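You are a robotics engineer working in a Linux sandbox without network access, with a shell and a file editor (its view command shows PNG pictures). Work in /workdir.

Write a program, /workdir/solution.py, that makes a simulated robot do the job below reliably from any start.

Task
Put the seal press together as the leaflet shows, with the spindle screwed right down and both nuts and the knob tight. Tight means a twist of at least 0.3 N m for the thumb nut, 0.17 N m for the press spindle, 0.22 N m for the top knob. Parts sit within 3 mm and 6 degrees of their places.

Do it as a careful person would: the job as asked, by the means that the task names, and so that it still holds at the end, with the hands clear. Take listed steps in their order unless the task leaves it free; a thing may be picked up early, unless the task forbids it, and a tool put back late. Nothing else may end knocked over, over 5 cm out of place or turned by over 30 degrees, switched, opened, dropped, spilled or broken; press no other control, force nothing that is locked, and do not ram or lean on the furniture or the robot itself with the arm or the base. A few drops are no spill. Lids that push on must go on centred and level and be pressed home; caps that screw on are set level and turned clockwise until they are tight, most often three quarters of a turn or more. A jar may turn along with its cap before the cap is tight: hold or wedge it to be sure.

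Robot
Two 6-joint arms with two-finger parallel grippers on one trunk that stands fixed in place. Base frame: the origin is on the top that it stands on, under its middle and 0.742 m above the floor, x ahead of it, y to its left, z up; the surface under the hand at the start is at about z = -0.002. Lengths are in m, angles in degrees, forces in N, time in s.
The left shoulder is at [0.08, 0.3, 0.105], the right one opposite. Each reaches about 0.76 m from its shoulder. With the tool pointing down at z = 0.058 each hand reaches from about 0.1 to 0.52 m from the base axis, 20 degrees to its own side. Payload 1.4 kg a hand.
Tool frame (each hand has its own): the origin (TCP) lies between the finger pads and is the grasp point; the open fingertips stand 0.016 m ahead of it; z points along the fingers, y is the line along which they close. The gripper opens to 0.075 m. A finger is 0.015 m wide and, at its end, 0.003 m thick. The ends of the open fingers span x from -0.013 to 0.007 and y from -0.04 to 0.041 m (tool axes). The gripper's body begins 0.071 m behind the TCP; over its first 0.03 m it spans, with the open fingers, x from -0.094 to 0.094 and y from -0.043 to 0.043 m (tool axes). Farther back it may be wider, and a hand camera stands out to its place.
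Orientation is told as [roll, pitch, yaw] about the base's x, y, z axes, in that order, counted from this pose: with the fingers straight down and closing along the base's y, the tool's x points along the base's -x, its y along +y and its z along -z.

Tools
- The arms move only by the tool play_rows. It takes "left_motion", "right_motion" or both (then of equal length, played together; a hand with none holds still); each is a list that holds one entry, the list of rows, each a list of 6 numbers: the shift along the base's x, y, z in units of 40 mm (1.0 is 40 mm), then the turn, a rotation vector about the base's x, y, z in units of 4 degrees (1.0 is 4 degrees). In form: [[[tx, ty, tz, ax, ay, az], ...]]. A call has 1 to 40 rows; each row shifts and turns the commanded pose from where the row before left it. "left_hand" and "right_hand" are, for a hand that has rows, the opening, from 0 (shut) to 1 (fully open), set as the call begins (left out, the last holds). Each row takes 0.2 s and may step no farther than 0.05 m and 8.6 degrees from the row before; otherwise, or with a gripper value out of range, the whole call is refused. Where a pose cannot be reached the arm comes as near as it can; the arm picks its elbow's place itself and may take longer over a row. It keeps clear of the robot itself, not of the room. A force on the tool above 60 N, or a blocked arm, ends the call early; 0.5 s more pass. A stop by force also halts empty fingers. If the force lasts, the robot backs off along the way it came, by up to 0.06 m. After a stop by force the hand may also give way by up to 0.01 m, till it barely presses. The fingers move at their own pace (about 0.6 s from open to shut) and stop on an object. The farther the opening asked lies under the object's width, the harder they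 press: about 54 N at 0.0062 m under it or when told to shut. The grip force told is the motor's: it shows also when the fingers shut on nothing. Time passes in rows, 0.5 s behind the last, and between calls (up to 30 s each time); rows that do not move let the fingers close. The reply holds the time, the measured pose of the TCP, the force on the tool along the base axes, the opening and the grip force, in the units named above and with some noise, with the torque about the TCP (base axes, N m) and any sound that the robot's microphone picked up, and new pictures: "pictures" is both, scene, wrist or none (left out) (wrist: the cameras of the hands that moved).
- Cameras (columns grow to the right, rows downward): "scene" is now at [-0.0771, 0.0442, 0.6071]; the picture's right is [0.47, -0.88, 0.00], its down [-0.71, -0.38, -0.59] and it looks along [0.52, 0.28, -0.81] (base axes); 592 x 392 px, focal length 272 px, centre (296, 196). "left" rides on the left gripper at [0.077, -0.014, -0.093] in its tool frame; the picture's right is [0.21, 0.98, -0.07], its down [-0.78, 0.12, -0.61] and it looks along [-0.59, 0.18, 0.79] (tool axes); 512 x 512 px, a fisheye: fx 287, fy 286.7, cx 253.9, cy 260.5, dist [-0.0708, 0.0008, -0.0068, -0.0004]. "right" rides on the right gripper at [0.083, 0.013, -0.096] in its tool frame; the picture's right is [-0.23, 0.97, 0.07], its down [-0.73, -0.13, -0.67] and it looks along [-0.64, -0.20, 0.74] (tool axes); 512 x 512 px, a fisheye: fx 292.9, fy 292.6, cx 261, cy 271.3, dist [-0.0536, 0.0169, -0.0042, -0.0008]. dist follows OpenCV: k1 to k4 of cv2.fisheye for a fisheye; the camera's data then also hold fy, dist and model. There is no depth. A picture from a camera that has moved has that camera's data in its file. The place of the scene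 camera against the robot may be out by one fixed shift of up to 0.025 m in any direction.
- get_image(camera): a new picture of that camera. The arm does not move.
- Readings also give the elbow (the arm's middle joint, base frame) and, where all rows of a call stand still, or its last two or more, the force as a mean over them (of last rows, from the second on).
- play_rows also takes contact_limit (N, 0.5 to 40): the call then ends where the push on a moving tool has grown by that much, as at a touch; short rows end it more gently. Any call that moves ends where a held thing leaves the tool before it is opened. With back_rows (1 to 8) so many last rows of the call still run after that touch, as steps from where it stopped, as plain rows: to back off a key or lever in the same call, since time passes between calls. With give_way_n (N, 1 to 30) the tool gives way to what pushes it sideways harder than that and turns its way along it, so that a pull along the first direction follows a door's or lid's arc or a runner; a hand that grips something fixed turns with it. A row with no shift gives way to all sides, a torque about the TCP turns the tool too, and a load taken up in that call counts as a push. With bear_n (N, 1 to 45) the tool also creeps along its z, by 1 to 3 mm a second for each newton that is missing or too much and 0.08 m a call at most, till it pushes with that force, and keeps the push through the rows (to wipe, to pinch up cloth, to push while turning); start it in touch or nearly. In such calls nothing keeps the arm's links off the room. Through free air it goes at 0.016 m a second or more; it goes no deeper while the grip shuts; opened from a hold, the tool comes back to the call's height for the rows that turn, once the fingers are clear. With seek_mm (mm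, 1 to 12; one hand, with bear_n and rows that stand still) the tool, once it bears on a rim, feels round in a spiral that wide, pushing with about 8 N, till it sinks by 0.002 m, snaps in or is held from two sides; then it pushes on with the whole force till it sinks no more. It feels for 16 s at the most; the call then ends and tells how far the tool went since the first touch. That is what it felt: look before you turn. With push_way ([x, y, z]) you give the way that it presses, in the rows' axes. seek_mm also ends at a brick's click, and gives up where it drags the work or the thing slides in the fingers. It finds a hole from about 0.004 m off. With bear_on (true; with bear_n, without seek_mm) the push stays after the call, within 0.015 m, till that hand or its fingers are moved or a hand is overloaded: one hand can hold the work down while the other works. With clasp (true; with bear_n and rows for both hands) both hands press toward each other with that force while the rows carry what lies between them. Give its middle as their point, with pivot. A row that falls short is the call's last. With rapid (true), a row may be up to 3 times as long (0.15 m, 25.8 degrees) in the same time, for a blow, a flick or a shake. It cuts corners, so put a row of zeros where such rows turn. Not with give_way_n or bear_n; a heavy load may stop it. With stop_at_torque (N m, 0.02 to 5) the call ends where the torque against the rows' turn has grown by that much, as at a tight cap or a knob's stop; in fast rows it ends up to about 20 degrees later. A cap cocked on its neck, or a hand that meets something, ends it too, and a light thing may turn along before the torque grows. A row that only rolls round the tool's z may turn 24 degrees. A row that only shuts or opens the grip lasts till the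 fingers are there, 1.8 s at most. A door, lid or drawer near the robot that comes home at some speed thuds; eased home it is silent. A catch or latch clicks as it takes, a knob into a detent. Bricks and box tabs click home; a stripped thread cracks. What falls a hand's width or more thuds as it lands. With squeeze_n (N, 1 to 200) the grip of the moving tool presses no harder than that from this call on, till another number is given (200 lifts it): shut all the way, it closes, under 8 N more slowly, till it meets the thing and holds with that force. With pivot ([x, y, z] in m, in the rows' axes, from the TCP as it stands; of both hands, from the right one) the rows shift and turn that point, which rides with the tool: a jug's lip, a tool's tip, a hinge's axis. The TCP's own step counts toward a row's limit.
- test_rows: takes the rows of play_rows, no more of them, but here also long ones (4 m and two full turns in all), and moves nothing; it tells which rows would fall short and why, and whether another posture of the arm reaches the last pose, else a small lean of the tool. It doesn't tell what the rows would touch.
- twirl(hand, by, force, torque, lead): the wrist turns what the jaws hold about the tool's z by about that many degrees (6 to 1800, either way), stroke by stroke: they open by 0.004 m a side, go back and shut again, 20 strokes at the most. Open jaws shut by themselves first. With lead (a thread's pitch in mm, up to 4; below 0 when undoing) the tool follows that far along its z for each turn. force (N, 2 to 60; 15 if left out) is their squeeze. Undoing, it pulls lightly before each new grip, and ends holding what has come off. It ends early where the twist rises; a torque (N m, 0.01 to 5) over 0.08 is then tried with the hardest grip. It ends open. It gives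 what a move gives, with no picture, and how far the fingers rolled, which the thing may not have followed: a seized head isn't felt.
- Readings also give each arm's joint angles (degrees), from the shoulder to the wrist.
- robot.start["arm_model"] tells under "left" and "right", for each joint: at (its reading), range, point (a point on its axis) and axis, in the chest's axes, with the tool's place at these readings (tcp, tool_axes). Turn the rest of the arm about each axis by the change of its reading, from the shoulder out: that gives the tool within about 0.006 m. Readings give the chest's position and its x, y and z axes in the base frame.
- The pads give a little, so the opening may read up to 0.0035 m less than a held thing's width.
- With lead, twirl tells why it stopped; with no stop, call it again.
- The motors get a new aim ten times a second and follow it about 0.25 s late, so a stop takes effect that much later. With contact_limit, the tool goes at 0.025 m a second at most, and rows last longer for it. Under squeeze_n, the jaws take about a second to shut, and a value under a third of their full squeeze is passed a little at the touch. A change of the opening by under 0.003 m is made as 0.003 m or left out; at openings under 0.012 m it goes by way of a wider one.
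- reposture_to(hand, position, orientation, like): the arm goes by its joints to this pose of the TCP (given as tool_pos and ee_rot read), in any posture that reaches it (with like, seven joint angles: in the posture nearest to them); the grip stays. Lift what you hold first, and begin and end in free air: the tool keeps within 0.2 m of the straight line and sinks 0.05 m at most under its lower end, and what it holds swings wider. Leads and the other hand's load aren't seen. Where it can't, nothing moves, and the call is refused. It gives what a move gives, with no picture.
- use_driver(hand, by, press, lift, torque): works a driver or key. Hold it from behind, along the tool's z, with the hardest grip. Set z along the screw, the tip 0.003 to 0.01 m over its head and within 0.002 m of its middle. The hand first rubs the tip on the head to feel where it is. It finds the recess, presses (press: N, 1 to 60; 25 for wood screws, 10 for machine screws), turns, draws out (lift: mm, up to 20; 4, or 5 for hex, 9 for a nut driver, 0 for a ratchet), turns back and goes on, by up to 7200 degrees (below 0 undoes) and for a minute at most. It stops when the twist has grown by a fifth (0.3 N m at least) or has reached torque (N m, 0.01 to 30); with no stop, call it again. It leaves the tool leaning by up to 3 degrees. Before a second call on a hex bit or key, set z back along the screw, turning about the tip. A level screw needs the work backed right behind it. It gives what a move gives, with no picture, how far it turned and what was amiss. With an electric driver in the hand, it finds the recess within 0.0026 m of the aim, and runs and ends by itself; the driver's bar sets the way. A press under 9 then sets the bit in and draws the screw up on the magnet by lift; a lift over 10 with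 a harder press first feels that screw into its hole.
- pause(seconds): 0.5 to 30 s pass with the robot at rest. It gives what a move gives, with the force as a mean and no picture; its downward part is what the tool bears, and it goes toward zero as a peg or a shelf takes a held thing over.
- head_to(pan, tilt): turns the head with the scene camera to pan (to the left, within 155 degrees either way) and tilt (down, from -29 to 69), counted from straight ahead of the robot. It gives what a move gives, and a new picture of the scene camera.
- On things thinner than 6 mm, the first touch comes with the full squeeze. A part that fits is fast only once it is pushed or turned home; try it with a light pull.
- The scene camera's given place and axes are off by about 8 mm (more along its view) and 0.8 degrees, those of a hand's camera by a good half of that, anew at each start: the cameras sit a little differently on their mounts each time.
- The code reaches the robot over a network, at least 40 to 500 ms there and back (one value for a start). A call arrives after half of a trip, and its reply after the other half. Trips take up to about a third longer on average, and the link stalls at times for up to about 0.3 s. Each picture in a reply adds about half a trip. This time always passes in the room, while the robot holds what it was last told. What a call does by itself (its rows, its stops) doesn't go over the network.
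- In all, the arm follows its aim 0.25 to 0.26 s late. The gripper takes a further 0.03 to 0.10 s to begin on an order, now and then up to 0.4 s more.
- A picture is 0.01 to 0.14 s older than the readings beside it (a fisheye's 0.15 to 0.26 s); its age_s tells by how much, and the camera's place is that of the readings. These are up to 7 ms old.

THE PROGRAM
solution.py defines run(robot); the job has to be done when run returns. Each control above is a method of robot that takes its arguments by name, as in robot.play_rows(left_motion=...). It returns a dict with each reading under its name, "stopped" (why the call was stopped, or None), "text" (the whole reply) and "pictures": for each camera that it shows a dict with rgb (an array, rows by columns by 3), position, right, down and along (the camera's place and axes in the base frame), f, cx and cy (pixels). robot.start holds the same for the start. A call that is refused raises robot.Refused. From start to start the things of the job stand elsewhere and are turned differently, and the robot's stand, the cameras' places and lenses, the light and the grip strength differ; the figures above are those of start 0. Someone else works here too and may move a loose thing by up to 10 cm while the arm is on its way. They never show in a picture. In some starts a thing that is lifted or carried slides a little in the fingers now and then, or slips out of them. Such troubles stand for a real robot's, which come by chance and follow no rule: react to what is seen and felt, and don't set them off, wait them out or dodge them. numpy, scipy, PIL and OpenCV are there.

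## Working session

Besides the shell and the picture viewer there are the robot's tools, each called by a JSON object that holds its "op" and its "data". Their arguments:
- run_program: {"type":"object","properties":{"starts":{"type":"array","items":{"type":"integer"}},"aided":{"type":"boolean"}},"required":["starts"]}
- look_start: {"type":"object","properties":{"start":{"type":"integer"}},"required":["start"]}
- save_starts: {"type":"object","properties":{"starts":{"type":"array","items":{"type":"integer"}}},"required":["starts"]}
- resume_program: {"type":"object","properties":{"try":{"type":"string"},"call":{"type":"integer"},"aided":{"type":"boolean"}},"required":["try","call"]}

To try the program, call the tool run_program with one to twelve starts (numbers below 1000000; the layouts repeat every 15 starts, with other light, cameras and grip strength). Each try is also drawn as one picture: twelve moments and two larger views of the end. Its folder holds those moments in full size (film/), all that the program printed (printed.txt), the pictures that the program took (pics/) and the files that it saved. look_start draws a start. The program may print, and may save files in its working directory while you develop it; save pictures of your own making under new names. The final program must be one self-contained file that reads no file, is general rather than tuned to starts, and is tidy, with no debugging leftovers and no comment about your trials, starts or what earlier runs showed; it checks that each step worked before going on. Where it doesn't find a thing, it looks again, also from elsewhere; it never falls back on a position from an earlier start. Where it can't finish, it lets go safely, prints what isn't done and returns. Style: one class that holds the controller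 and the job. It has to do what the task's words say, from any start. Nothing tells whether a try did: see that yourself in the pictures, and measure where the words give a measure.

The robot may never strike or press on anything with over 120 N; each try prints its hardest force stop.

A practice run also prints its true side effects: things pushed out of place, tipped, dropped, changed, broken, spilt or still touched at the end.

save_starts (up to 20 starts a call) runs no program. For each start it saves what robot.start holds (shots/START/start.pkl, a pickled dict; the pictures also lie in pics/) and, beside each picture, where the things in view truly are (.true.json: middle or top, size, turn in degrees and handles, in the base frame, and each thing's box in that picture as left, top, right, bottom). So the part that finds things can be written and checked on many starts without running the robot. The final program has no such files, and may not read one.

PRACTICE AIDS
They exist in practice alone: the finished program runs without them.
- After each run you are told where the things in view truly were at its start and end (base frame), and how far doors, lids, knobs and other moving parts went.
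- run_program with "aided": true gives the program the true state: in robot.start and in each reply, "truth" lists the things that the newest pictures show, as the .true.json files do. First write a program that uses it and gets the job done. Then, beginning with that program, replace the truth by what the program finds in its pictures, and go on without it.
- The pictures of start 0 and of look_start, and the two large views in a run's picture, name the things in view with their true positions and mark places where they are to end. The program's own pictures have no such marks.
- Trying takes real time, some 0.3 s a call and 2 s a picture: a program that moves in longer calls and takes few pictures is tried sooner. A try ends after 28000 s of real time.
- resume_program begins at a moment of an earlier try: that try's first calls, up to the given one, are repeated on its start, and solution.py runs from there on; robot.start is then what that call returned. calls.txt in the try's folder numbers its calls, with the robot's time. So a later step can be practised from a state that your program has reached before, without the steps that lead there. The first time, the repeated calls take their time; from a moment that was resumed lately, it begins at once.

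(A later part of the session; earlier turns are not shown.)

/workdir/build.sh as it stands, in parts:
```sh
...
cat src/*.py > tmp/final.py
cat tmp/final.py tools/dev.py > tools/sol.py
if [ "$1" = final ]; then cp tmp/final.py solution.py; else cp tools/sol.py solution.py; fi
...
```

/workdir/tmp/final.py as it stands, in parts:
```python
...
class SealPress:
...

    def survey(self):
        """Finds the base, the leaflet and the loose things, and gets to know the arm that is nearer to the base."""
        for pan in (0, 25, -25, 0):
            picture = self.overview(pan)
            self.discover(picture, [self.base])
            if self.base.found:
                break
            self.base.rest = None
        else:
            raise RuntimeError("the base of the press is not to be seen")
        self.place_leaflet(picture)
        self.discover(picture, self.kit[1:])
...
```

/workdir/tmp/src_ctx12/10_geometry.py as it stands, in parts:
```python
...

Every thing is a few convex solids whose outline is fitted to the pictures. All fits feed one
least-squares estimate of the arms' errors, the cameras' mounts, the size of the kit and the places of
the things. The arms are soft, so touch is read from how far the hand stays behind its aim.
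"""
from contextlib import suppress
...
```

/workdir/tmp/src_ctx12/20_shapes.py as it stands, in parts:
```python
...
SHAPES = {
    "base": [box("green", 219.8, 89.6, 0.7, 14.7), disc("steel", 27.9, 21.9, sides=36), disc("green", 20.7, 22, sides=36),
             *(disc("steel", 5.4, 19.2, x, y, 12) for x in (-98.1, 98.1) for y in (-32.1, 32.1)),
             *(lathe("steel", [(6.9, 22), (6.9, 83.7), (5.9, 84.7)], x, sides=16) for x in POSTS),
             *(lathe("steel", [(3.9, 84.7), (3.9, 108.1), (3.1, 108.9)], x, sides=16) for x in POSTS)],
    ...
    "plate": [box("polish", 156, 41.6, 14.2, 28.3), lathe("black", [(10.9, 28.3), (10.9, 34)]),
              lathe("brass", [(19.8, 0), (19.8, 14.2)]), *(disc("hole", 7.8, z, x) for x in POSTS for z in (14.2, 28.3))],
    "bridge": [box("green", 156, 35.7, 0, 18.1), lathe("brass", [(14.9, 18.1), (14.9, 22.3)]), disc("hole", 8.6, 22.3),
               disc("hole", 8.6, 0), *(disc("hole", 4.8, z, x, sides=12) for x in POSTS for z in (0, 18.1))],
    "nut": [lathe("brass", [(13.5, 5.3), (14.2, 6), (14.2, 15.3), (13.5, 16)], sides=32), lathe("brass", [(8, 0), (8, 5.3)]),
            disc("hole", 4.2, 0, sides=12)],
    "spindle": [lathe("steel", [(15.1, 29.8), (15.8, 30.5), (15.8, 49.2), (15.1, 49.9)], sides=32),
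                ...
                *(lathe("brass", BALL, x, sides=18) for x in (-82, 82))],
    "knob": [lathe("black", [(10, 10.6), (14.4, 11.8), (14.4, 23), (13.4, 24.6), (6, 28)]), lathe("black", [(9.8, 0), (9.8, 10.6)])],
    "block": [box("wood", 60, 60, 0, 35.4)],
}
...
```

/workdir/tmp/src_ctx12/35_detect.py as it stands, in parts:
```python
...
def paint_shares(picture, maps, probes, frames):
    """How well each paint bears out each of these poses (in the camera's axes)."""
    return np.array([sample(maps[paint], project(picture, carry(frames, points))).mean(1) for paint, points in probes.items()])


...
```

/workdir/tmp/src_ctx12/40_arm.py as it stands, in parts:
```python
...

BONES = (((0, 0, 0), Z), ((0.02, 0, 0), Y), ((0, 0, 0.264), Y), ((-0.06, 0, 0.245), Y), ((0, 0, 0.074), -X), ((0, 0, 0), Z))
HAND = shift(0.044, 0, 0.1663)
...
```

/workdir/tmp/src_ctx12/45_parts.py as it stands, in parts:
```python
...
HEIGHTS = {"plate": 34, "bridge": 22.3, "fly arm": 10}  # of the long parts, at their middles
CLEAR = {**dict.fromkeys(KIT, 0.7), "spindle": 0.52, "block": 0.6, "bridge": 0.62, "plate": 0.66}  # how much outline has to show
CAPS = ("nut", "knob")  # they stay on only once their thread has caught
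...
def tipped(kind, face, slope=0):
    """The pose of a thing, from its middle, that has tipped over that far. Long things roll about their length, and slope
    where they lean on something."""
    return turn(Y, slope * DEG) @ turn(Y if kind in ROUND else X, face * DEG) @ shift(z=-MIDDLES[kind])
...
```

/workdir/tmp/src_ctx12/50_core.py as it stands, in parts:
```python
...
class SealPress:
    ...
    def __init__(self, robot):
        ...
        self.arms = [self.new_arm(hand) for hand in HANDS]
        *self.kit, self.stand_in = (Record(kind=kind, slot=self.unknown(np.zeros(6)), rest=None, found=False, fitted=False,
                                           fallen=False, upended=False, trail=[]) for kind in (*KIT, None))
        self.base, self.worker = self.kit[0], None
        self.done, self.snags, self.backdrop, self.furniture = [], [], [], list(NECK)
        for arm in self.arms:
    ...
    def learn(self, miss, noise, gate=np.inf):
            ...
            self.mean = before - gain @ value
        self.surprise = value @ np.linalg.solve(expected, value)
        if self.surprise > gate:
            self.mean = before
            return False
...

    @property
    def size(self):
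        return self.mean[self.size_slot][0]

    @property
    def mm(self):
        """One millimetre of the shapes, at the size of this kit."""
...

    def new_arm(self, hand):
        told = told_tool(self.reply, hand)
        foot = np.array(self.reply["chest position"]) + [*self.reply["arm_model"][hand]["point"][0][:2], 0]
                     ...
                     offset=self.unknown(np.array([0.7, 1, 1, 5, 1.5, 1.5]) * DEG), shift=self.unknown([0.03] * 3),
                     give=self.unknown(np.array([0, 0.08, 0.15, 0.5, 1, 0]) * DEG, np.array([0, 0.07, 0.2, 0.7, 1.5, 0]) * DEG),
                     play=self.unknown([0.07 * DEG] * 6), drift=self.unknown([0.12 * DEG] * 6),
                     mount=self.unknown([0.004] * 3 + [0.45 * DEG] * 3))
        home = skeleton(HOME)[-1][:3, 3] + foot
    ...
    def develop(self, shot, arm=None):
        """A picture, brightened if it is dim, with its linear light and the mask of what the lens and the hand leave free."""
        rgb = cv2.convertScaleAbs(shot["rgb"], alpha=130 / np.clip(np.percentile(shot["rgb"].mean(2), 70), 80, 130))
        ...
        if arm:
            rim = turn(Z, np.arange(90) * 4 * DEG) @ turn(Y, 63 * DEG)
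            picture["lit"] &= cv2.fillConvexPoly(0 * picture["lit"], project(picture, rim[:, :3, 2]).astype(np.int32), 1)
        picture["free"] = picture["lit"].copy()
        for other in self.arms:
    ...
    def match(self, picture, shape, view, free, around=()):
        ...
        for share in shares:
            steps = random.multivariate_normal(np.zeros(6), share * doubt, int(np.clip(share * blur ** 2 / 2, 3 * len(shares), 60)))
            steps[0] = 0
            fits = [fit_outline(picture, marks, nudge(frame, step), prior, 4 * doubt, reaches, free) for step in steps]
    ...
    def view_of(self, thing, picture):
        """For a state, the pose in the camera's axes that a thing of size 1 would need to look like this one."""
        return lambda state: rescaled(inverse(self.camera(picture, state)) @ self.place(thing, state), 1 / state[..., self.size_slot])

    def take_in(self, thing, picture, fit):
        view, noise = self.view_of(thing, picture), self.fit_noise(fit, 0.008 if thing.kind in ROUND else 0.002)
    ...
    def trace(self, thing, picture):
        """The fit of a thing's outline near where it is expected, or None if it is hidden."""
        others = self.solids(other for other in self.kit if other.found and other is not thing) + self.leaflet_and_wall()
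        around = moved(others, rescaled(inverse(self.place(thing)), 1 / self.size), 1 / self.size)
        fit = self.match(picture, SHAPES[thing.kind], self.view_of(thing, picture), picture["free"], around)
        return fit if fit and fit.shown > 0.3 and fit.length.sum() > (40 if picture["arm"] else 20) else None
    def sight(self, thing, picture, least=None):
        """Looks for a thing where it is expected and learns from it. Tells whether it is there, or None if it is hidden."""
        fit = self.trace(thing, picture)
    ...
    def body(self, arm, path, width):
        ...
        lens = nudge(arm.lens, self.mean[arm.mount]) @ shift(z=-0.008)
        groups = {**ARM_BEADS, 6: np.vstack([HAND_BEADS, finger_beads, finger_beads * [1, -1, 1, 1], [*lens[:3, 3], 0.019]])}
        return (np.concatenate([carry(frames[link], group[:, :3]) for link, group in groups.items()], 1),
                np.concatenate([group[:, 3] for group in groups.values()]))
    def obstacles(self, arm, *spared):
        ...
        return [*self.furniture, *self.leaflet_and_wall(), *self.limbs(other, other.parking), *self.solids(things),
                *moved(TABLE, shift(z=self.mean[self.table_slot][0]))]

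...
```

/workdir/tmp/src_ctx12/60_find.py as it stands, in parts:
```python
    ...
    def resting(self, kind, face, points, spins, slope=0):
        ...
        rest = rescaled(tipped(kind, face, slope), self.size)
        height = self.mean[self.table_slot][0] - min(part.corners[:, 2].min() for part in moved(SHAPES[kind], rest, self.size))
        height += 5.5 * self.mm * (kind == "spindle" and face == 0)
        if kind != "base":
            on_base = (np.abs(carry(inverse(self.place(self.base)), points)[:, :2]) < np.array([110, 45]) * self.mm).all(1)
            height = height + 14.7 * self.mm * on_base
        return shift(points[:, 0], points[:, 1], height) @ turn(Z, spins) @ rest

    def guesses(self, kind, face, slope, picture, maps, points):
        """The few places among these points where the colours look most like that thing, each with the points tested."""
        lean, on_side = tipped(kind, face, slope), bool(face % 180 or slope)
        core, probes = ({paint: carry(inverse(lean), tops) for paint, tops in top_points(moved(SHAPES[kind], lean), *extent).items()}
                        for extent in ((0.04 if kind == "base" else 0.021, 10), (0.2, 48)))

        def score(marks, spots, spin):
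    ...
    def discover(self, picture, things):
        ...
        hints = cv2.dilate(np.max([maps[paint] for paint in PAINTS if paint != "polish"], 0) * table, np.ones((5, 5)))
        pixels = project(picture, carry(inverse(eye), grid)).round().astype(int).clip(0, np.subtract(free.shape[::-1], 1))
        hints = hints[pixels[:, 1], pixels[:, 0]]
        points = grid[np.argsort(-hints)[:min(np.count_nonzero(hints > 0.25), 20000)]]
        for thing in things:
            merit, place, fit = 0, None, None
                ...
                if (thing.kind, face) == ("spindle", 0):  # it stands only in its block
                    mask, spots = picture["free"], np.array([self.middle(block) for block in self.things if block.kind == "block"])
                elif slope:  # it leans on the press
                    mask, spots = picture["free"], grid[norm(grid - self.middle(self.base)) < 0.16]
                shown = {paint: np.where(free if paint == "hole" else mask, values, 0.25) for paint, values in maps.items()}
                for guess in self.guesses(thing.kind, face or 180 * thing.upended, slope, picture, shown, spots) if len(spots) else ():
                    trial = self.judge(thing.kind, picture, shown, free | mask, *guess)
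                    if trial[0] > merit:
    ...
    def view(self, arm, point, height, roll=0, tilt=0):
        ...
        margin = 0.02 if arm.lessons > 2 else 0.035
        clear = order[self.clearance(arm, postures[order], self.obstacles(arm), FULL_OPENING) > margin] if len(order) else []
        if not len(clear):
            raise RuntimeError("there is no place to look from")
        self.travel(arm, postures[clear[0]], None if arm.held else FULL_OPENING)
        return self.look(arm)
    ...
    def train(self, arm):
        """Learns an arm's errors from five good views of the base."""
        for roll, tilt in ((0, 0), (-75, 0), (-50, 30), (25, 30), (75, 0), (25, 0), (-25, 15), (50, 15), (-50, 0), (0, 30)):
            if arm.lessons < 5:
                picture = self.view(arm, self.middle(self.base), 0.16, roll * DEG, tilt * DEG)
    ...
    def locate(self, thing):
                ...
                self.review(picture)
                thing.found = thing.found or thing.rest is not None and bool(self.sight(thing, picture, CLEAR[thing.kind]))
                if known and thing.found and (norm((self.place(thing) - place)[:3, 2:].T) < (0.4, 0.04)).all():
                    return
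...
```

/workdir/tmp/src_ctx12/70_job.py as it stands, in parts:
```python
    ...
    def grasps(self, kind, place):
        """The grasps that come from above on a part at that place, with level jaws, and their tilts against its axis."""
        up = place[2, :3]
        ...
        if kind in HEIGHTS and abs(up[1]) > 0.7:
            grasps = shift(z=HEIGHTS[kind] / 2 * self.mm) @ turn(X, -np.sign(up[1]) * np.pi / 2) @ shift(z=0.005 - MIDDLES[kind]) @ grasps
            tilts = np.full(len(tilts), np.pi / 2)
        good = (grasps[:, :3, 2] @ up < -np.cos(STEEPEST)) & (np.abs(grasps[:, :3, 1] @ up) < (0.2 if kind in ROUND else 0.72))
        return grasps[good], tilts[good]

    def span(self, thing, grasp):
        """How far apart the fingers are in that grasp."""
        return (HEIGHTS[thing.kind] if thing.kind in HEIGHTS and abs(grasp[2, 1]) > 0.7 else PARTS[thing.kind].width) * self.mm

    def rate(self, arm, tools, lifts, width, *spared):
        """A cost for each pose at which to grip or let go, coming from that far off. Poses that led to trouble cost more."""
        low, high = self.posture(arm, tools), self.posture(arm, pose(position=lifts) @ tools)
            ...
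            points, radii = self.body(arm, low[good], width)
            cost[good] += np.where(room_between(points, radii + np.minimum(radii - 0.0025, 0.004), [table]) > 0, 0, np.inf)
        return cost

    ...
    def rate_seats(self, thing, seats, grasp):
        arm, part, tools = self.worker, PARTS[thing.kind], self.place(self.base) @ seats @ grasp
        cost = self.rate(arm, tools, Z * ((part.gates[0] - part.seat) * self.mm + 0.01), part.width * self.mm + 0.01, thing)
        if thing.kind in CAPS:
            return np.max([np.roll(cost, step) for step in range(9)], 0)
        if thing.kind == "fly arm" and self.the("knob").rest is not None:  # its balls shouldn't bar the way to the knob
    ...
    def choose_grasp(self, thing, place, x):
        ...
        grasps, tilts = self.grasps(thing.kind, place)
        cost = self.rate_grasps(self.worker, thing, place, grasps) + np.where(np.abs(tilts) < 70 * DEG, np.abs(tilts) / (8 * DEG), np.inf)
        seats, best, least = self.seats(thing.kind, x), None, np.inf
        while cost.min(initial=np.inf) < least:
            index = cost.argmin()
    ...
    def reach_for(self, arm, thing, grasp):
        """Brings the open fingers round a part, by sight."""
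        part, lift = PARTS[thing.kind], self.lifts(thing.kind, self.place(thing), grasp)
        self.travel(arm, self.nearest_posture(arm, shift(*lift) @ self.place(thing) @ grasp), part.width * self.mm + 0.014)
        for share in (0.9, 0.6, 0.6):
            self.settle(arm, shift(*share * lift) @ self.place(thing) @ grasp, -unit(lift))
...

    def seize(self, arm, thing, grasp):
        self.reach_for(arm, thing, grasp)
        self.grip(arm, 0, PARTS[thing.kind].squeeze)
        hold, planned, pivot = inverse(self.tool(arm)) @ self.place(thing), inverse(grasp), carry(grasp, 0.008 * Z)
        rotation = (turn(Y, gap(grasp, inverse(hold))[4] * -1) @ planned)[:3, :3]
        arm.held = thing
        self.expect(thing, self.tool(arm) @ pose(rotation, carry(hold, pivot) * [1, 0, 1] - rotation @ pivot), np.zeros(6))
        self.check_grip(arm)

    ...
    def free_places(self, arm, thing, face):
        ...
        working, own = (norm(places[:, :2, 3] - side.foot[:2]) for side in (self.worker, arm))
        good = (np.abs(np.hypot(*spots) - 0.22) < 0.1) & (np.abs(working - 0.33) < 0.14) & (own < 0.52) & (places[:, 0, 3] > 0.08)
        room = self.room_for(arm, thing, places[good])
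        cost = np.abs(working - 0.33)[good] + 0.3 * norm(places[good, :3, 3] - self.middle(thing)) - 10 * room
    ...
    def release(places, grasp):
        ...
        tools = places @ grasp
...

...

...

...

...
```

```bash
cd /workdir/tools && cat > /workdir/tmp/tidy1.py <<'EOF'
from ed import sub, meth
sub('10_geometry.py',
'''Every thing is a few convex solids whose outline is fitted to the pictures. All fits feed one
least-squares estimate of the arms' errors, the cameras' mounts, the size of the kit and the places of
the things. The arms are soft, so touch is read from how far the hand stays behind its aim.
''',
'''Every thing is a few convex solids whose outline is fitted to the pictures. All fits feed one Kalman filter, which
estimates the arms' errors, the cameras' mounts, the size of the kit and the places of the things. The arm nearer to
the base does the fitting; the other one only fetches what lies out of its reach. The arms are soft, so touch is read
mainly from how far the hand stays behind its aim. Lengths are in m and angles in radians unless told otherwise.
''')
sub('20_shapes.py',
'''    "base": [box("green", 219.8, 89.6, 0.7, 14.7), disc("steel", 27.9, 21.9, sides=36), disc("green", 20.7, 22, sides=36),
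''','''    "base": [box("green", 219.8, 89.6, 0.7, 14.7),
             disc("steel", 27.9, 21.9, sides=36), disc("green", 20.7, 22, sides=36),
''',
'''              lathe("brass", [(19.8, 0), (19.8, 14.2)]), *(disc("hole", 7.8, z, x) for x in POSTS for z in (14.2, 28.3))],
''','''              lathe("brass", [(19.8, 0), (19.8, 14.2)]),
              *(disc("hole", 7.8, z, x) for x in POSTS for z in (14.2, 28.3))],
''',
'''(13.5, 16)], sides=32), lathe("brass", [(8, 0), (8, 5.3)]),
            disc("hole", 4.2, 0, sides=12)],''','''(13.5, 16)], sides=32),
            lathe("brass", [(8, 0), (8, 5.3)]), disc("hole", 4.2, 0, sides=12)],''',
'''(6, 28)]), lathe("black", [(9.8, 0), (9.8, 10.6)])],''','''(6, 28)]),
             lathe("black", [(9.8, 0), (9.8, 10.6)])],''')
sub('35_detect.py',
'''    return np.array([sample(maps[paint], project(picture, carry(frames, points))).mean(1) for paint, points in probes.items()])''',
'''    return np.array([sample(maps[paint], project(picture, carry(frames, points))).mean(1)
                     for paint, points in probes.items()])''')
sub('40_arm.py',
'''BONES = (((0, 0, 0), Z), ((0.02, 0, 0), Y), ((0, 0, 0.264), Y), ((-0.06, 0, 0.245), Y), ((0, 0, 0.074), -X), ((0, 0, 0), Z))''',
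'''BONES = (((0, 0, 0), Z), ((0.02, 0, 0), Y), ((0, 0, 0.264), Y),  # for each joint: the way to it, and its axis
         ((-0.06, 0, 0.245), Y), ((0, 0, 0.074), -X), ((0, 0, 0), Z))''')
sub('45_parts.py',
'''CLEAR = {**dict.fromkeys(KIT, 0.7), "spindle": 0.52, "block": 0.6, "bridge": 0.62, "plate": 0.66}  # how much outline has to show''',
'''CLEAR = {**dict.fromkeys(KIT, 0.7),  # how much of its outline has to show for a thing to count as found
         "spindle": 0.52, "block": 0.6, "bridge": 0.62, "plate": 0.66}''',
'''that has tipped over that far. Long things roll about their length, and slope
    where they lean on something."""''','''that has tipped over that far. Long things roll about their length,
    and slope where they lean on something."""''')
sub('50_core.py',
'''        *self.kit, self.stand_in = (Record(kind=kind, slot=self.unknown(np.zeros(6)), rest=None, found=False, fitted=False,
                                           fallen=False, upended=False, trail=[]) for kind in (*KIT, None))
''','''        self.kit, self.stand_in = [self.new_thing(kind) for kind in KIT], self.new_thing(None)
''',
'''        self.surprise = value @ np.linalg.solve(expected, value)
        if self.surprise > gate:
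''','''        if value @ np.linalg.solve(expected, value) > gate:
''',
'''    def new_arm(self, hand):
''','''    def new_thing(self, kind):
        """rest: its pose on its support, once it has been seen. trail: the places where it has lain."""
        return Record(kind=kind, slot=self.unknown(np.zeros(6)), rest=None, trail=[],
                      found=False, fitted=False, fallen=False, upended=False)

    def new_arm(self, hand):
        """aim: the posture last commanded. side: the way in which each joint last moved."""
''',
'''                     give=self.unknown(np.array([0, 0.08, 0.15, 0.5, 1, 0]) * DEG, np.array([0, 0.07, 0.2, 0.7, 1.5, 0]) * DEG),
''','''                     give=self.unknown(np.array([0, 0.08, 0.15, 0.5, 1, 0]) * DEG,
                                       np.array([0, 0.07, 0.2, 0.7, 1.5, 0]) * DEG),
''',
'''"""A picture, brightened if it is dim, with its linear light and the mask of what the lens and the hand leave free."""''',
'''"""A picture, brightened if it is dim, with its linear light and a mask of what the robot doesn't hide."""''',
'''            rim = turn(Z, np.arange(90) * 4 * DEG) @ turn(Y, 63 * DEG)
            picture["lit"] &= cv2.fillConvexPoly(0 * picture["lit"], project(picture, rim[:, :3, 2]).astype(np.int32), 1)
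''','''            rim = project(picture, (turn(Z, np.arange(90) * 4 * DEG) @ turn(Y, 63 * DEG))[:, :3, 2])
            picture["lit"] &= cv2.fillConvexPoly(0 * picture["lit"], rim.astype(np.int32), 1)
''',
'''            steps = random.multivariate_normal(np.zeros(6), share * doubt, int(np.clip(share * blur ** 2 / 2, 3 * len(shares), 60)))
''','''            count = int(np.clip(share * blur ** 2 / 2, 3 * len(shares), 60))
            steps = random.multivariate_normal(np.zeros(6), share * doubt, count)
''',
'''        return lambda state: rescaled(inverse(self.camera(picture, state)) @ self.place(thing, state), 1 / state[..., self.size_slot])
''','''        return lambda state: rescaled(inverse(self.camera(picture, state)) @ self.place(thing, state),
                                      1 / state[..., self.size_slot])
''',
'''        others = self.solids(other for other in self.kit if other.found and other is not thing) + self.leaflet_and_wall()
        around = moved(others, rescaled(''','''        others = self.solids(other for other in self.kit if other.found and other is not thing)
        others += self.leaflet_and_wall()
        around = moved(others, rescaled(''',
'''"""Looks for a thing where it is expected and learns from it. Tells whether it is there, or None if it is hidden."""''',
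'''"""Looks for a thing where it is expected and learns from it. Tells whether it is there; None if hidden."""''',
'''        groups = {**ARM_BEADS, 6: np.vstack([HAND_BEADS, finger_beads, finger_beads * [1, -1, 1, 1], [*lens[:3, 3], 0.019]])}
''','''        hand_beads = np.vstack([HAND_BEADS, finger_beads, finger_beads * [1, -1, 1, 1], [*lens[:3, 3], 0.019]])
        groups = {**ARM_BEADS, 6: hand_beads}
''',
'''    @property
    def things(self):''','''    @property
    def table_height(self):
        return self.mean[self.table_slot][0]

    @property
    def things(self):''',
'''shift(z=self.mean[self.table_slot][0]))]''','''shift(z=self.table_height))]''')
sub('60_find.py',
'''        height = self.mean[self.table_slot][0] - min(part.corners''','''        height = self.table_height - min(part.corners''',
'''            on_base = (np.abs(carry(inverse(self.place(self.base)), points)[:, :2]) < np.array([110, 45]) * self.mm).all(1)
            height = height + 14.7 * self.mm * on_base
''','''            spots = carry(inverse(self.place(self.base)), points)
            on_base = (np.abs(spots[:, :2]) < np.array([110, 45]) * self.mm).all(1)
            height = height + 14.7 * self.mm * on_base
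''',
'''"""The few places among these points where the colours look most like that thing, each with the points tested."""''',
'''"""The few places among these points where the colours look most like that thing, each with its probes."""
        if not len(points):
            return''',
'''        core, probes = ({paint: carry(inverse(lean), tops) for paint, tops in top_points(moved(SHAPES[kind], lean), *extent).items()}
''','''        core, probes = ({paint: carry(inverse(lean), tops)
                         for paint, tops in top_points(moved(SHAPES[kind], lean), *extent).items()}
''',
'''        pixels = project(picture, carry(inverse(eye), grid)).round().astype(int).clip(0, np.subtract(free.shape[::-1], 1))
        hints = hints[pixels[:, 1], pixels[:, 0]]
''','''        pixels = project(picture, carry(inverse(eye), grid)).round().astype(int)
        columns, rows = pixels.clip(0, np.subtract(free.shape[::-1], 1)).T
        hints = hints[rows, columns]
''',
'''                    mask, spots = picture["free"], np.array([self.middle(block) for block in self.things if block.kind == "block"])
''','''                    blocks = [self.middle(block) for block in self.things if block.kind == "block"]
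                    mask, spots = picture["free"], np.array(blocks)
''',
'''                shown = {paint: np.where(free if paint == "hole" else mask, values, 0.25) for paint, values in maps.items()}
                for guess in self.guesses(thing.kind, face or 180 * thing.upended, slope, picture, shown, spots) if len(spots) else ():
''','''                shown = {paint: np.where(free if paint == "hole" else mask, maps[paint], 0.25) for paint in maps}
                for guess in self.guesses(thing.kind, face or 180 * thing.upended, slope, picture, shown, spots):
''',
'''        clear = order[self.clearance(arm, postures[order], self.obstacles(arm), FULL_OPENING) > margin] if len(order) else []
        if not len(clear):
            raise RuntimeError("there is no place to look from")
        self.travel(arm, postures[clear[0]], ''','''        if len(order):
            order = order[self.clearance(arm, postures[order], self.obstacles(arm), FULL_OPENING) > margin]
        if not len(order):
            raise RuntimeError("there is no place to look from")
        self.travel(arm, postures[order[0]], ''',
'''        for roll, tilt in ((0, 0), (-75, 0), (-50, 30), (25, 30), (75, 0), (25, 0), (-25, 15), (50, 15), (-50, 0), (0, 30)):
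''','''        for roll, tilt in zip((0, -75, -50, 25, 75, 25, -25, 50, -50, 0), (0, 0, 30, 30, 0, 0, 15, 15, 0, 30)):
''',
'''                thing.found = thing.found or thing.rest is not None and bool(self.sight(thing, picture, CLEAR[thing.kind]))
''','''                if not thing.found and thing.rest is not None:
                    thing.found = bool(self.sight(thing, picture, CLEAR[thing.kind]))
''')
sub('70_job.py',
'''"""The grasps that come from above on a part at that place, with level jaws, and their tilts against its axis."""''',
'''"""The grasps from above and with level jaws on a part at that place, and their tilts against its axis."""''',
'''            grasps = shift(z=HEIGHTS[kind] / 2 * self.mm) @ turn(X, -np.sign(up[1]) * np.pi / 2) @ shift(z=0.005 - MIDDLES[kind]) @ grasps
            tilts = np.full(len(tilts), np.pi / 2)
        good = (grasps[:, :3, 2] @ up < -np.cos(STEEPEST)) & (np.abs(grasps[:, :3, 1] @ up) < (0.2 if kind in ROUND else 0.72))
''','''            on_side = shift(z=HEIGHTS[kind] / 2 * self.mm) @ turn(X, -np.sign(up[1]) * np.pi / 2)
            grasps, tilts = on_side @ shift(z=0.005 - MIDDLES[kind]) @ grasps, np.full(len(tilts), np.pi / 2)
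        level = np.abs(grasps[:, :3, 1] @ up) < (0.2 if kind in ROUND else 0.72)
        good = level & (grasps[:, :3, 2] @ up < -np.cos(STEEPEST))
''',
'''        return (HEIGHTS[thing.kind] if thing.kind in HEIGHTS and abs(grasp[2, 1]) > 0.7 else PARTS[thing.kind].width) * self.mm
''','''        on_side = thing.kind in HEIGHTS and abs(grasp[2, 1]) > 0.7
        return (HEIGHTS[thing.kind] if on_side else PARTS[thing.kind].width) * self.mm
''',
'''"""A cost for each pose at which to grip or let go, coming from that far off. Poses that led to trouble cost more."""''',
'''"""A cost for each pose at which to grip or let go, coming from that far off. It grows near the joints' ends,
        near other things, and near poses that have led to trouble."""''',
'''            cost[good] += np.where(room_between(points, radii + np.minimum(radii - 0.0025, 0.004), [table]) > 0, 0, np.inf)
''','''            margins = np.minimum(radii - 0.0025, 0.004)  # only the fingertips may come right down to the table
            cost[good] += np.where(room_between(points, radii + margins, [table]) > 0, 0, np.inf)
''',
'''        cost = self.rate(arm, tools, Z * ((part.gates[0] - part.seat) * self.mm + 0.01), part.width * self.mm + 0.01, thing)
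        if thing.kind in CAPS:
''','''        lift = Z * ((part.gates[0] - part.seat) * self.mm + 0.01)
        cost = self.rate(arm, tools, lift, part.width * self.mm + 0.01, thing)
        if thing.kind in CAPS:  # the hand has to be able to turn on from there
''',
'''        cost = self.rate_grasps(self.worker, thing, place, grasps) + np.where(np.abs(tilts) < 70 * DEG, np.abs(tilts) / (8 * DEG), np.inf)
''','''        cost = self.rate_grasps(self.worker, thing, place, grasps)
        cost += np.where(np.abs(tilts) < 70 * DEG, np.abs(tilts) / (8 * DEG), np.inf)
''',
'''        part, lift = PARTS[thing.kind], self.lifts(thing.kind, self.place(thing), grasp)
        self.travel(arm, self.nearest_posture(arm, shift(*lift) @ self.place(thing) @ grasp), part.width * self.mm + 0.014)
''','''        opening, lift = PARTS[thing.kind].width * self.mm + 0.014, self.lifts(thing.kind, self.place(thing), grasp)
        self.travel(arm, self.nearest_posture(arm, shift(*lift) @ self.place(thing) @ grasp), opening)
''',
'''        good = (np.abs(np.hypot(*spots) - 0.22) < 0.1) & (np.abs(working - 0.33) < 0.14) & (own < 0.52) & (places[:, 0, 3] > 0.08)
''','''        in_reach = (np.abs(working - 0.33) < 0.14) & (own < 0.52) & (places[:, 0, 3] > 0.08)
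        good = in_reach & (np.abs(np.hypot(*spots) - 0.22) < 0.1)
''',
'''"""Where to let go of a part for it to come to rest at these places: a little askew, if the hand leans too far."""''',
'''"""Where to let go of a part for it to rest at these places: a little askew, if the hand leans too far."""''',
'''        return shift(z=0.003) @ tools @ turn(Y, np.clip(np.clip(lean, -45 * DEG, 36 * DEG) - lean, -14 * DEG, 14 * DEG)) @ inverse(grasp)
''','''        askew = np.clip(np.clip(lean, -45 * DEG, 36 * DEG) - lean, -14 * DEG, 14 * DEG)
        return shift(z=0.003) @ tools @ turn(Y, askew) @ inverse(grasp)
''',
'''"""An arm, a grasp and a place on the table that bring a part nearer to being taken for fitting, if there are any."""''',
'''"""An arm, a grasp and a place on the table that bring a part nearer to being taken for fitting, or None."""''',
'''            aims = [(FACES[thing.kind][min(quarters, len(FACES[thing.kind]) - 1)], lambda goal: self.turning(thing, goal))]
''','''            aims = [(FACES[thing.kind][quarters], lambda goal: self.turning(thing, goal))]
''',
'''            cost = self.rate_grasps(arm, thing, place, grasps) + np.arccos(-0.999 * (place @ grasps)[:, 2, 2]) / (15 * DEG)
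''','''            cost = self.rate_grasps(arm, thing, place, grasps)
            cost += np.arccos(-0.999 * (place @ grasps)[:, 2, 2]) / (15 * DEG)
''',
'''onto its foot, if there is room for it: poses
        of the tool for a light grip''','''onto its foot, if there is room for it:
        poses of the tool for a light grip''',
'''            places = place @ edge @ turn(X, -np.sign(place[2, 1]) * np.linspace(0, np.arccos(place[2, 2]) - 37 * DEG, 6)) @ inverse(edge)
''','''            tilts = -np.sign(place[2, 1]) * np.linspace(0, np.arccos(place[2, 2]) - 37 * DEG, 6)
            places = place @ edge @ turn(X, tilts) @ inverse(edge)
''',
'''            rest = self.mean[self.table_slot][0] + MIDDLES''','''            rest = self.table_height + MIDDLES''',
'''            along, up = np.r_[60, 60, 78 - 138 * np.sin(arc)] * self.mm, np.r_[0, rest + 160 * self.mm * np.cos([0, *arc])]
''','''            along = np.r_[60, 60, 78 - 138 * np.sin(arc)] * self.mm
            up = np.r_[0, rest + 160 * self.mm * np.cos([0, *arc])]
            slopes = turn(Y, np.minimum(np.pi / 2 - arc, 55 * DEG))
''',
'''[2:] @ turn(Y, np.minimum(np.pi / 2 - arc, 55 * DEG)) @ shift(0.06''','''[2:] @ slopes @ shift(0.06''',
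'''        cost = self.rate(arm, np.vstack(tools), 0.005 * Z, self.span(thing, inverse(place) @ tools[0, 0]) + 0.004, thing)
        cost = cost.reshape(len(tools), -1).max(1) + self.rate_grasps(arm, thing, place, inverse(place) @ tools[:, 0]) + 3 * tools[:, 0, 2, 2]
''','''        grasps = inverse(place) @ tools[:, 0]
        cost = self.rate(arm, np.vstack(tools), 0.005 * Z, self.span(thing, grasps[0]) + 0.004, thing)
        cost = cost.reshape(len(tools), -1).max(1) + self.rate_grasps(arm, thing, place, grasps) + 3 * tools[:, 0, 2, 2]
''',
'''            self.glide(arm, spread_rows([arm.aim, *(self.nearest_posture(arm, tool) for tool in aside @ tools)], 0.3), rows=3)
''','''            postures = [self.nearest_posture(arm, tool) for tool in aside @ tools]
            self.glide(arm, spread_rows([arm.aim, *postures], 0.3), rows=3)
''',
'''        tools = np.vstack([place @ shift(end * self.mm) @ self.grasps(thing.kind, place)[0] for end in ENDS[thing.kind]])
        tools, opening = shift(z=0.003) @ tools, PARTS[thing.kind].width * self.mm + 0.02
''','''        grasps, opening = self.grasps(thing.kind, place)[0], PARTS[thing.kind].width * self.mm + 0.02
        tools = shift(z=0.003) @ np.vstack([place @ shift(end * self.mm) @ grasps for end in ENDS[thing.kind]])
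''',
'''        for index, _ in self.slides(arm, thing, [(push / (1 + abs(end)), end * push @ level[:, 1] / 0.09) for end, push in pushes]):
''','''        moves = [(push / (1 + abs(end)), end * push @ level[:, 1] / 0.09) for end, push in pushes]
        for index, _ in self.slides(arm, thing, moves):
''',
'''"""Pushes a part over the table, with the fingers as a fork, to a better place, and tells whether that could be done."""''',
'''"""Pushes a part to a better place, with the fingers as a fork, and tells whether that could be done."""''',
'''np.array([8, 22, 35, 45, 55]) * DEG, np.arange(4) * np.pi / 2,
            (0.012,''','''np.array([8, 22, 35, 45, 55]) * DEG,
            np.arange(4) * np.pi / 2, (0.012,''',
'''shift(*tips[:, :2].T, self.mean[self.table_slot][0] + heights)''','''shift(*tips[:, :2].T, self.table_height + heights)''',
'''                cost = self.rate(arm, tools, 0.045 * Z, FORK) + 3 * tilts + 2 * np.abs(np.sin(rolls)) + 100 * heights + 30 * backs
''','''                cost = self.rate(arm, tools, 0.045 * Z, FORK)
                cost += 3 * tilts + 2 * np.abs(np.sin(rolls)) + 100 * heights + 30 * backs
''',
'''                        cost[good] += self.rate(arm, (shift(*share * pushes.T) @ tools)[good], 0.045 * Z * (share == 1), FORK, thing)
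''','''                        onward = shift(*share * pushes[good].T) @ tools[good]
                        cost[good] += self.rate(arm, onward, 0.045 * Z * (share == 1), FORK, thing)
''',
'''        centre = shift(*self.middle(arm.held))
        moves = shift(size * np.cos(phase), size * np.sin(phase)) @ centre @ turn(Z, twist * np.sin(phase)) @ inverse(centre)
''','''        centre, circle = shift(*self.middle(arm.held)), shift(size * np.cos(phase), size * np.sin(phase))
        moves = circle @ centre @ turn(Z, twist * np.sin(phase)) @ inverse(centre)
''',
'''        seat = seats[np.minimum(self.rate_seats(thing, seats, self.hold(arm)), self.rate_seats(thing, seats, grasp) + 10).argmin()]
''','''        as_held, as_planned = (self.rate_seats(thing, seats, hold) for hold in (self.hold(arm), grasp))
        seat = seats[np.minimum(as_held, as_planned + 10).argmin()]
''',
'''"""The angles, falling, through which that pose of the tool can be turned about a part, with so many mm and degrees to spare."""''',
'''"""The angles, falling, through which that pose of the tool can be turned about a part, with so many mm and
        degrees to spare."""''',
'''        postures = self.arc(arm, thing, tool, angles)
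        room = room_between(*self.body(arm, postures, PARTS[thing.kind].width * self.mm + 0.012), self.obstacles(arm, thing))
        bad = (joint_room(postures) < margin * DEG) | (room < margin * MM) | (norm(np.gradient(postures, axis=0)) > 15 * DEG)
''','''        postures, opening = self.arc(arm, thing, tool, angles), PARTS[thing.kind].width * self.mm + 0.012
        room = room_between(*self.body(arm, postures, opening), self.obstacles(arm, thing))
        jumps = norm(np.gradient(postures, axis=0)) > 15 * DEG
        bad = (joint_room(postures) < margin * DEG) | (room < margin * MM) | jumps
''',
'''        return self.follow(arm, spread_rows([arm.aim, *self.arc(arm, thing, tool, angles)], stride), rapid=True, **options)
''','''        path = spread_rows([arm.aim, *self.arc(arm, thing, tool, angles)], stride)
        return self.follow(arm, path, rapid=True, **options)
''',
'''            angles = max(self.sweep(arm, thing, tool), self.sweep(arm, thing, tool, -2)[:-3], key=lambda angles: np.sum(angles < 0))
            angles = np.r_[0, angles[angles < 0]]
''','''            sweeps = self.sweep(arm, thing, tool), self.sweep(arm, thing, tool, -2)[:-3]
            angles = max((np.r_[0, sweep[sweep < 0]] for sweep in sweeps), key=len)
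''',
'''        options = [(tool, self.sweep(arm, thing, tool), tilt) for tool, tilt in zip(upright @ self.grasp(thing.kind, spins, tilts), tilts)]
''','''        tools = upright @ self.grasp(thing.kind, spins, tilts)
        options = [(tool, self.sweep(arm, thing, tool), tilt) for tool, tilt in zip(tools, tilts)]
''',
'''        maps, probes = paint_maps(picture, self.unexplained(picture)[1], 120), {paint: top_points(SHAPES[thing.kind], 0.2, 48)[paint]}
''','''        maps = paint_maps(picture, self.unexplained(picture)[1], 120)
        probes = {paint: top_points(SHAPES[thing.kind], 0.2, 48)[paint]}
''')
meth('70_job.py','recover','''
    def lay_aside(self, arm):
        """Lifts the held part clear of the press and lays it on the table, if there is a place for it."""
        thing, spot, grasp = arm.held, self.spot(arm.held), self.hold(arm)
        lift = max(0.12 * self.size * (norm(spot[:2, 3]) < 0.08) - spot[2, 3], 0.02)
        self.close_in(arm, shift(z=lift) @ self.tool(arm))
        for face in FACES[thing.kind]:
            for place in self.places_for(arm, thing, self.free_places(arm, thing, face), grasp):
                return self.put_down(arm, place)

    def recover(self):
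        """Frees the hands after any trouble: lays down what they hold, and lifts them."""
        for arm in self.arms:
            thing, arm.aim = arm.held, arm.joints
            if thing and arm.width > 0.008:
                with suppress(RuntimeError):
                    self.lay_aside(arm)
            if arm.held:
                place, arm.held = self.place(thing), None
                self.lose(thing, place)
            if thing and not thing.found or self.clearance(arm, [arm.joints], self.obstacles(arm))[0] < 0.015:
                with suppress(RuntimeError):
                    self.grip(arm, arm.width + 0.012)
                    self.close_in(arm, shift(z=0.04) @ self.tool(arm))
''')
meth('70_job.py','step','''
    def step(self, kind, x):
        """Fits the nearest loose part of that kind, x mm from the middle of the base."""
        def distance(thing):
            return 1 if thing.rest is None else norm(self.middle(thing) - self.middle(self.base))
        self.snags = []
        self.fit(min((thing for thing in self.kit if thing.kind == kind and not thing.fitted), key=distance), x)
''')
EOF
PYTHONPATH=. python3 /workdir/tmp/tidy1.py && cd .. && grep -n '.\{121,\}' src/*.py; grep -n 'table_slot' src/*.py; ls tools; cat tools/mc.sh; sed -n 1,60p tools/mc.py
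```

```text
src/70_job.py:116:        self.expect(thing, self.tool(arm) @ pose(rotation, carry(hold, pivot) * [1, 0, 1] - rotation @ pivot), np.zeros(6))
src/70_job.py:329:            np.arange(4) * np.pi / 2, (0.012, 0.02, 0.03, 0.045), (0.009, 0.02)[:1 + (self.middle(thing)[2] > 0.019)]))).T
src/50_core.py:10:        self.size_slot, self.table_slot = self.unknown([0.05], 1), self.unknown([0.006], -0.003)
src/50_core.py:67:        return self.mean[self.table_slot][0]
src/50_core.py:135:        return self.place(self.base, state) if thing.fitted else shift(z=state[..., self.table_slot][..., 0])
arr.py
c1.py
c2.py
c3.py
c4.py
c5.py
cal1.py
cal2.py
cl.py
d1.py
d2.py
d3.py
d4.py
da.py
db.py
dc.py
dev.py
dr.py
drops.py
dt.py
e1.py
e2.py
ed.py
ex.py
f1.py
f2.py
f3.py
f4.py
f5.py
f6.py
f7.py
f8.py
fb.py
fm.py
g1.py
gates.py
h1.py
h2.py
h3.py
h4.py
h5.py
h6.py
h7.py
h8.py
hs.py
hw.py
hx.py
j1.py
jt.py
k1.py
l1.py
l2.py
lay.py
lg.sh
lib.py
ln.py
ln2.py
m1.py
mc.py
mc.sh
mcd.py
mce.py
mcf.py
mcg.py
mock.py
mont.py
off.py
opt.py
opt_base.py
opt_exp.py
opt_inspect.py
r2.py
r3.py
rf.py
rp.py
s1.py
s2.py
s3.py
sa.py
sb.py
sc.py
seatmc.py
shapes.py
show.py
sl.sh
sol.py
sp.py
sq.py
sq2.py
st.py
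t1.py
t2.py
t3.py
tab.py
tw.py
tx.py
ty.py
v1.py
v2.py
vis.py
vl.sh
zoom.py
export OMP_NUM_THREADS=1 OPENBLAS_NUM_THREADS=1; (timeout 500 python3 mc.py 0 $1 "$2" > ../tmp/mc0.txt 2>&1 &  timeout 500 python3 mc.py 1000 $1 "$2" > ../tmp/mc1.txt 2>&1; wait); cat ../tmp/mc[01].txt | cut -c1-4 | sort | uniq -c; cat ../tmp/mc[01].txt | grep -v "^ok" | tr -s ' ' | cut -c10-${3:-200} | head -${4:-12}
# Monte-Carlo test of the fetch planner with ideal actions:  mc.py seed count [kinds]
from sol import *
import copy
class Done(Exception):pass
class Ideal(SealPress):
    def locate(s,t):pass
    def train(s,a):pass
    def sight_all(s,*a):pass
    def view(s,*a,**k):pass
    def take(s,arm,t,g):s.acts.append(f"take {arm.hand[0]} {np.arccos(-(s.place(t)@g)[2,2].clip(-1,1))/DEG:.0f}/{np.arccos(-g[2,2].clip(-1,1))/DEG:.0f}");s.t=t
    def put_down(s,arm,goal):s.expect(s.t,goal,np.ones(6));s.acts.append(f"put {(s.middle(s.t)[:2]/MM).round()}")
    def travel(s,*a):pass
    def move_by(s,*a):pass
    def close_in(s,arm,T,*a):s.sl.append(T)
    def turn_over(s,t,legs):
        s.acts.append(f"turn {len(legs[0])}");s.expect(t,s.resting(t.kind,0,s.middle(t)[None],heading(s.place(t)[:,0]))[0],np.ones(6))
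    def grip(s,*a):pass
    def drag(s,t):
        s.sl=[]
        if super().drag(t):s.acts.append(f'drag {(s.middle(t)[:2]/MM).round()}');return True
    def shoves(s,arm,t):
        for o in super().shoves(arm,t):s.o=o;yield o
    def shove(s,t):
        s.sl=[]
        if not super().shove(t):return False
        point,push=s.o;p=s.place(t)
        end=0 if t.kind in ROUND or abs(unit(push)@p[:3,0])>.5 else round((point-s.middle(t))@p[:3,0]/.045)
        st=norm(push)/(1+abs(end));s.expect(t,shift(*st*unit(push))@p@turn(Z,st*end*(unit(push)@p[:3,1])/.045),np.ones(6))
        s.acts.append(f"shove {(push[:2]/MM).round()} e{end} tilt {np.arccos(-s.sl[0][2,2])/DEG:.0f} {'fork' if abs(s.sl[0][:3,1]@unit(push))<.4 else 'flat'}");return True
    def uncover(s,t):
        f=s.the('fly arm')
        if f.fitted and norm(s.spot(t)[:2,3])<.16:f.fitted=False;f.rest=None;s.acts.append('UNCOVER');return True
def state(f):
    j=Ideal.__new__(Ideal);j.__dict__.update(pickle.load(open(f,'rb'))[1]);j.acts=[];j.snags=[j.tool(j.worker,j.worker.parking)];[(t.__dict__.setdefault('fallen',False),t.__dict__.setdefault('trail',[]),t.__dict__.setdefault('upended',False)) for t in j.kit];return j
def go(j,t,x,label):
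    t0=time.process_time()
    m=j.middle(t);head=f"{label} {t.kind} face {np.arccos(j.place(t)[2,2].clip(-1,1))/DEG:.0f} at {(m[:2]/MM).round()} b {(carry(inverse(j.place(j.base)),m)[:2]/MM).round()} r {min(norm((m-a.foot)[:2]) for a in j.arms):.2f}"
    try:j.make_ready(t,x);r='ok'
    except RuntimeError as e:r='FAIL '+str(e)
    print(r,head,'|',', '.join(j.acts),f'{time.process_time()-t0:.0f}s',flush=True)
def case(seed,kinds):
    R=np.random.default_rng(seed)
    kind=R.choice(kinds);f=R.choice(sorted(glob.glob(f'../runs/01[89]_start*/mark_*_{kind.replace(" ","")}.pkl')));j=state(f)
    kind,x=STEPS[len(j.done)];t=[t for t in j.kit if t.kind==kind and not t.fitted][0]
    face=90 if kind=='spindle' else R.choice(FACES[kind][1:] if os.environ.get('ODD') else [0,0,*FACES[kind]])
    while True:
        near=R.random()<.5
        p=carry(j.place(j.base),[R.uniform(-1,1)*(.16 if near else .45),R.uniform(-1,1)*(.09 if near else .21),0])
        P=j.resting(kind,face,p[None],R.uniform(0,7))[0]
        if os.environ.get('MOVED'):
            if t.rest is None:return case(seed+100000,kinds)
            p=j.middle(t)+(turn(Z,R.uniform(0,7))[:3,0])*R.choice([0,.06,.08,.1,.1]);P=j.resting(kind,FACES[kind][0],p[None],heading(j.place(t)[:,0])+R.uniform(-.5,.5))[0]
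        rim=np.vstack([q.points[::4] for q in SHAPES[kind]])*j.size
        if j.within(p[None],.76 if os.environ.get('MOVED') else .69)[0] and p[0]>.06 and (np.abs(carry(inverse(j.place(j.base)),p)[:2])>[.12,.05]).any() and room_between(carry(P,rim)[None],0,j.obstacles(j.worker,t)[:-1])[0]>.001:break
    j.expect(t,P,np.ones(6));return j,t,x,f"#{seed} {f.split('/')[2][-2:]}"
if __name__=='__main__':
    if sys.argv[1].endswith('pkl'):
        for f in sys.argv[1:]:
            j=state(f);kind,x=STEPS[len(j.done)]
            for t in j.kit:
```

```bash
cd /workdir/tools && cat > /workdir/tmp/tidy2.py <<'EOF'
from ed import sub, meth
sub('70_job.py',
'''        rotation = (turn(Y, gap(grasp, inverse(hold))[4] * -1) @ planned)[:3, :3]
        arm.held = thing
        self.expect(thing, self.tool(arm) @ pose(rotation, carry(hold, pivot) * [1, 0, 1] - rotation @ pivot), np.zeros(6))
''','''        rotation = (turn(Y, -gap(grasp, inverse(hold))[4]) @ planned)[:3, :3]
        centred = pose(rotation, carry(hold, pivot) * [1, 0, 1] - rotation @ pivot)
        arm.held = thing
        self.expect(thing, self.tool(arm) @ centred, np.zeros(6))
''',
'''    def seize(self, arm, thing, grasp):
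''','''    def seize(self, arm, thing, grasp):
        """Shuts the fingers on a part, which squares it and centres it between them."""
''',
'''        veers, tilts, rolls, backs, heights = np.array(list(product(
            np.array([-120, -60, -25, 0, 25, 60, 120]) * DEG, np.array([8, 22, 35, 45, 55]) * DEG,
            np.arange(4) * np.pi / 2, (0.012, 0.02, 0.03, 0.045), (0.009, 0.02)[:1 + (self.middle(thing)[2] > 0.019)]))).T
''','''        heights = (0.009, 0.02) if self.middle(thing)[2] > 0.019 else (0.009,)
        veers, tilts, rolls, backs, heights = np.array(list(product(
            np.array([-120, -60, -25, 0, 25, 60, 120]) * DEG, np.array([8, 22, 35, 45, 55]) * DEG,
            np.arange(4) * np.pi / 2, (0.012, 0.02, 0.03, 0.045), heights))).T
''',
'''        self.seize_again(fly_arm, 0)
        self.move_by''','''        self.done.discard(("fly arm", 0))
        self.seize_again(fly_arm, 0)
        self.move_by''',
'''                elif height < HOME_WITHIN and not loose:
                    return
''','''                elif height < HOME_WITHIN and not loose:
                    return self.done.add((thing.kind, x))
''')
meth('70_job.py','work','''
    def open_steps(self):
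        return [step for step in STEPS if step not in self.done]

    def work(self):
        try:
            self.survey()
            while self.open_steps():
                self.step(*self.open_steps()[0])
            print("The seal press is put together.")
        except Exception as trouble:
            print(f"Stopped: {trouble}. Not done:", ", ".join(kind for kind, _ in self.open_steps()))
            with suppress(Exception):
                self.recover()
        for arm in self.arms:
            with suppress(Exception):
                self.park(arm)
''')
sub('50_core.py','''self.done, self.snags, self.backdrop, self.furniture = [], [], [], list(NECK)''','''self.done, self.snags, self.backdrop, self.furniture = set(), [], [], list(NECK)''')
sub('tools/dev.py','''        self.__dict__.setdefault("snags", [])
''','''        self.__dict__.setdefault("snags", [])
        self.done = set(self.done)
''','''    def truth_of(self, thing):
''','''    def survey(self):
        if self.worker is None:
            super().survey()

    def learn(self, miss, noise, gate=np.inf):
        value, slopes = self.linearise(miss)
        self.surprise = value @ np.linalg.solve(slopes @ self.doubt @ slopes.T + noise, value)
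        return super().learn(miss, noise, gate)

    def truth_of(self, thing):
''')
import glob,re
files=sorted(glob.glob('/workdir/src/*.py'))
for f in files:
    s=open(f).read().strip('\n')+'\n'
    lead='' if '10_' in f else '\n' if ('60_' in f or '70_' in f) else '\n\n'
    open(f,'w').write(lead+s)
EOF
PYTHONPATH=. python3 /workdir/tmp/tidy2.py && cd .. && ./build.sh && grep -n '.\{121,\}' src/*.py; grep -c 'np.array(list(product' tmp/final.py; sed -n 1,40p tools/rp.py; sed -n 1,30p tools/mock.py
```

```text
6
# replay helper: state before a discover + picture
from sol import *
import sol
from show import load,rgb
from mont import montage
_L={}
def at(run,n,cls=Dev):
    if run not in _L:_L.clear();_L[run]=load(run)
    L=_L[run]
    j=cls.__new__(cls);j.__dict__.update(pickle.load(open(glob.glob(f'/workdir/runs/{run}/look_{n:04d}_*.pkl')[0],'rb'))[1])
    [(t.__dict__.setdefault("fallen", not t.found and t.rest is not None),t.__dict__.setdefault("upended",False)) for t in j.kit]
    j.reply=dict(L[n][2]);j.reply['fits']=[]
    c=list(j.reply['pictures'])[0];rgb(j.reply['pictures'][c])
    p=j.develop(j.reply['pictures'][c],None if c=='scene' else j.arms[HANDS.index(c)])
    return j,p
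def looks(run):return sorted(int(f.split('_')[-2]) for f in glob.glob(f'/workdir/runs/{run}/look_*.pkl'))
# dry run without physics or fresh pictures: catches coding errors and shows planning results
from off import *
class Mock:
    class Refused(Exception):pass
    def __init__(s,start,scene=None):
        s.start=start;s.scene=scene;s.T={h:told_tool(s.start,h) for h in HANDS};s.w={h:.075 for h in HANDS};s.t=0;s.job=None
    def head_to(s,**k):return dict(s.play_rows(),pictures={'scene':s.scene})
    def play_rows(s,**k):
        for h in HANDS:
            for r in k.get(h+'_motion',[[]])[0]:
                r=np.array(r);assert k.get('rapid') or norm(r[:3])<=1.25 and norm(r[3:])<=2.15
                s.T[h]=pose(turn(r[3:]*4*DEG)[:3,:3]@s.T[h][:3,:3],s.T[h][:3,3]+r[:3]*.04);s.t+=.2
            if h+'_hand' in k:
                s.w[h]=k[h+'_hand']*.075
                if s.w[h]==0 and 'squeeze_n' in k:
                    a=s.job.arms[HANDS.index(h)];t=min((t for t in s.job.things if t.kind in PARTS),key=lambda t:norm(s.job.middle(t)-s.job.tool(a)[:3,3]));s.w[h]=PARTS[t.kind].width*s.job.mm-.001
        s.t+=.7;r=dict(s.start,time=s.t)
        for h in HANDS:
            r[h+'_tool_pos']=s.T[h][:3,3].tolist();r[h+'_ee_rot']=Rotation.from_matrix((s.T[h]@DOWN)[:3,:3]).as_euler('xyz',degrees=True).tolist();r[h+'_grip_width']=s.w[h]
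        return r
class Blind(Dev):
    def sight(s,*a,**k):return True
    def sight_fingers(s,p):pass
    def review(s,p):
        for t in s.things:t.found=True
    def is_fast(s,a):return True
    def screw_down(s,t):pass
    def find_square(s,t):pass
    def rake(s,t):
        super().rake(t);a=s.arm_for(s.middle(t));s.expect(t,shift(*unit((a.foot-s.middle(t))[:2])*.04)@s.place(t),np.ones(6))
```

```bash
cd /workdir/tools && ./mc.sh 25 die,sleeve,plate,bridge,nut,spindle,"fly arm",knob 200 6
```

```text
     50 ok #
```

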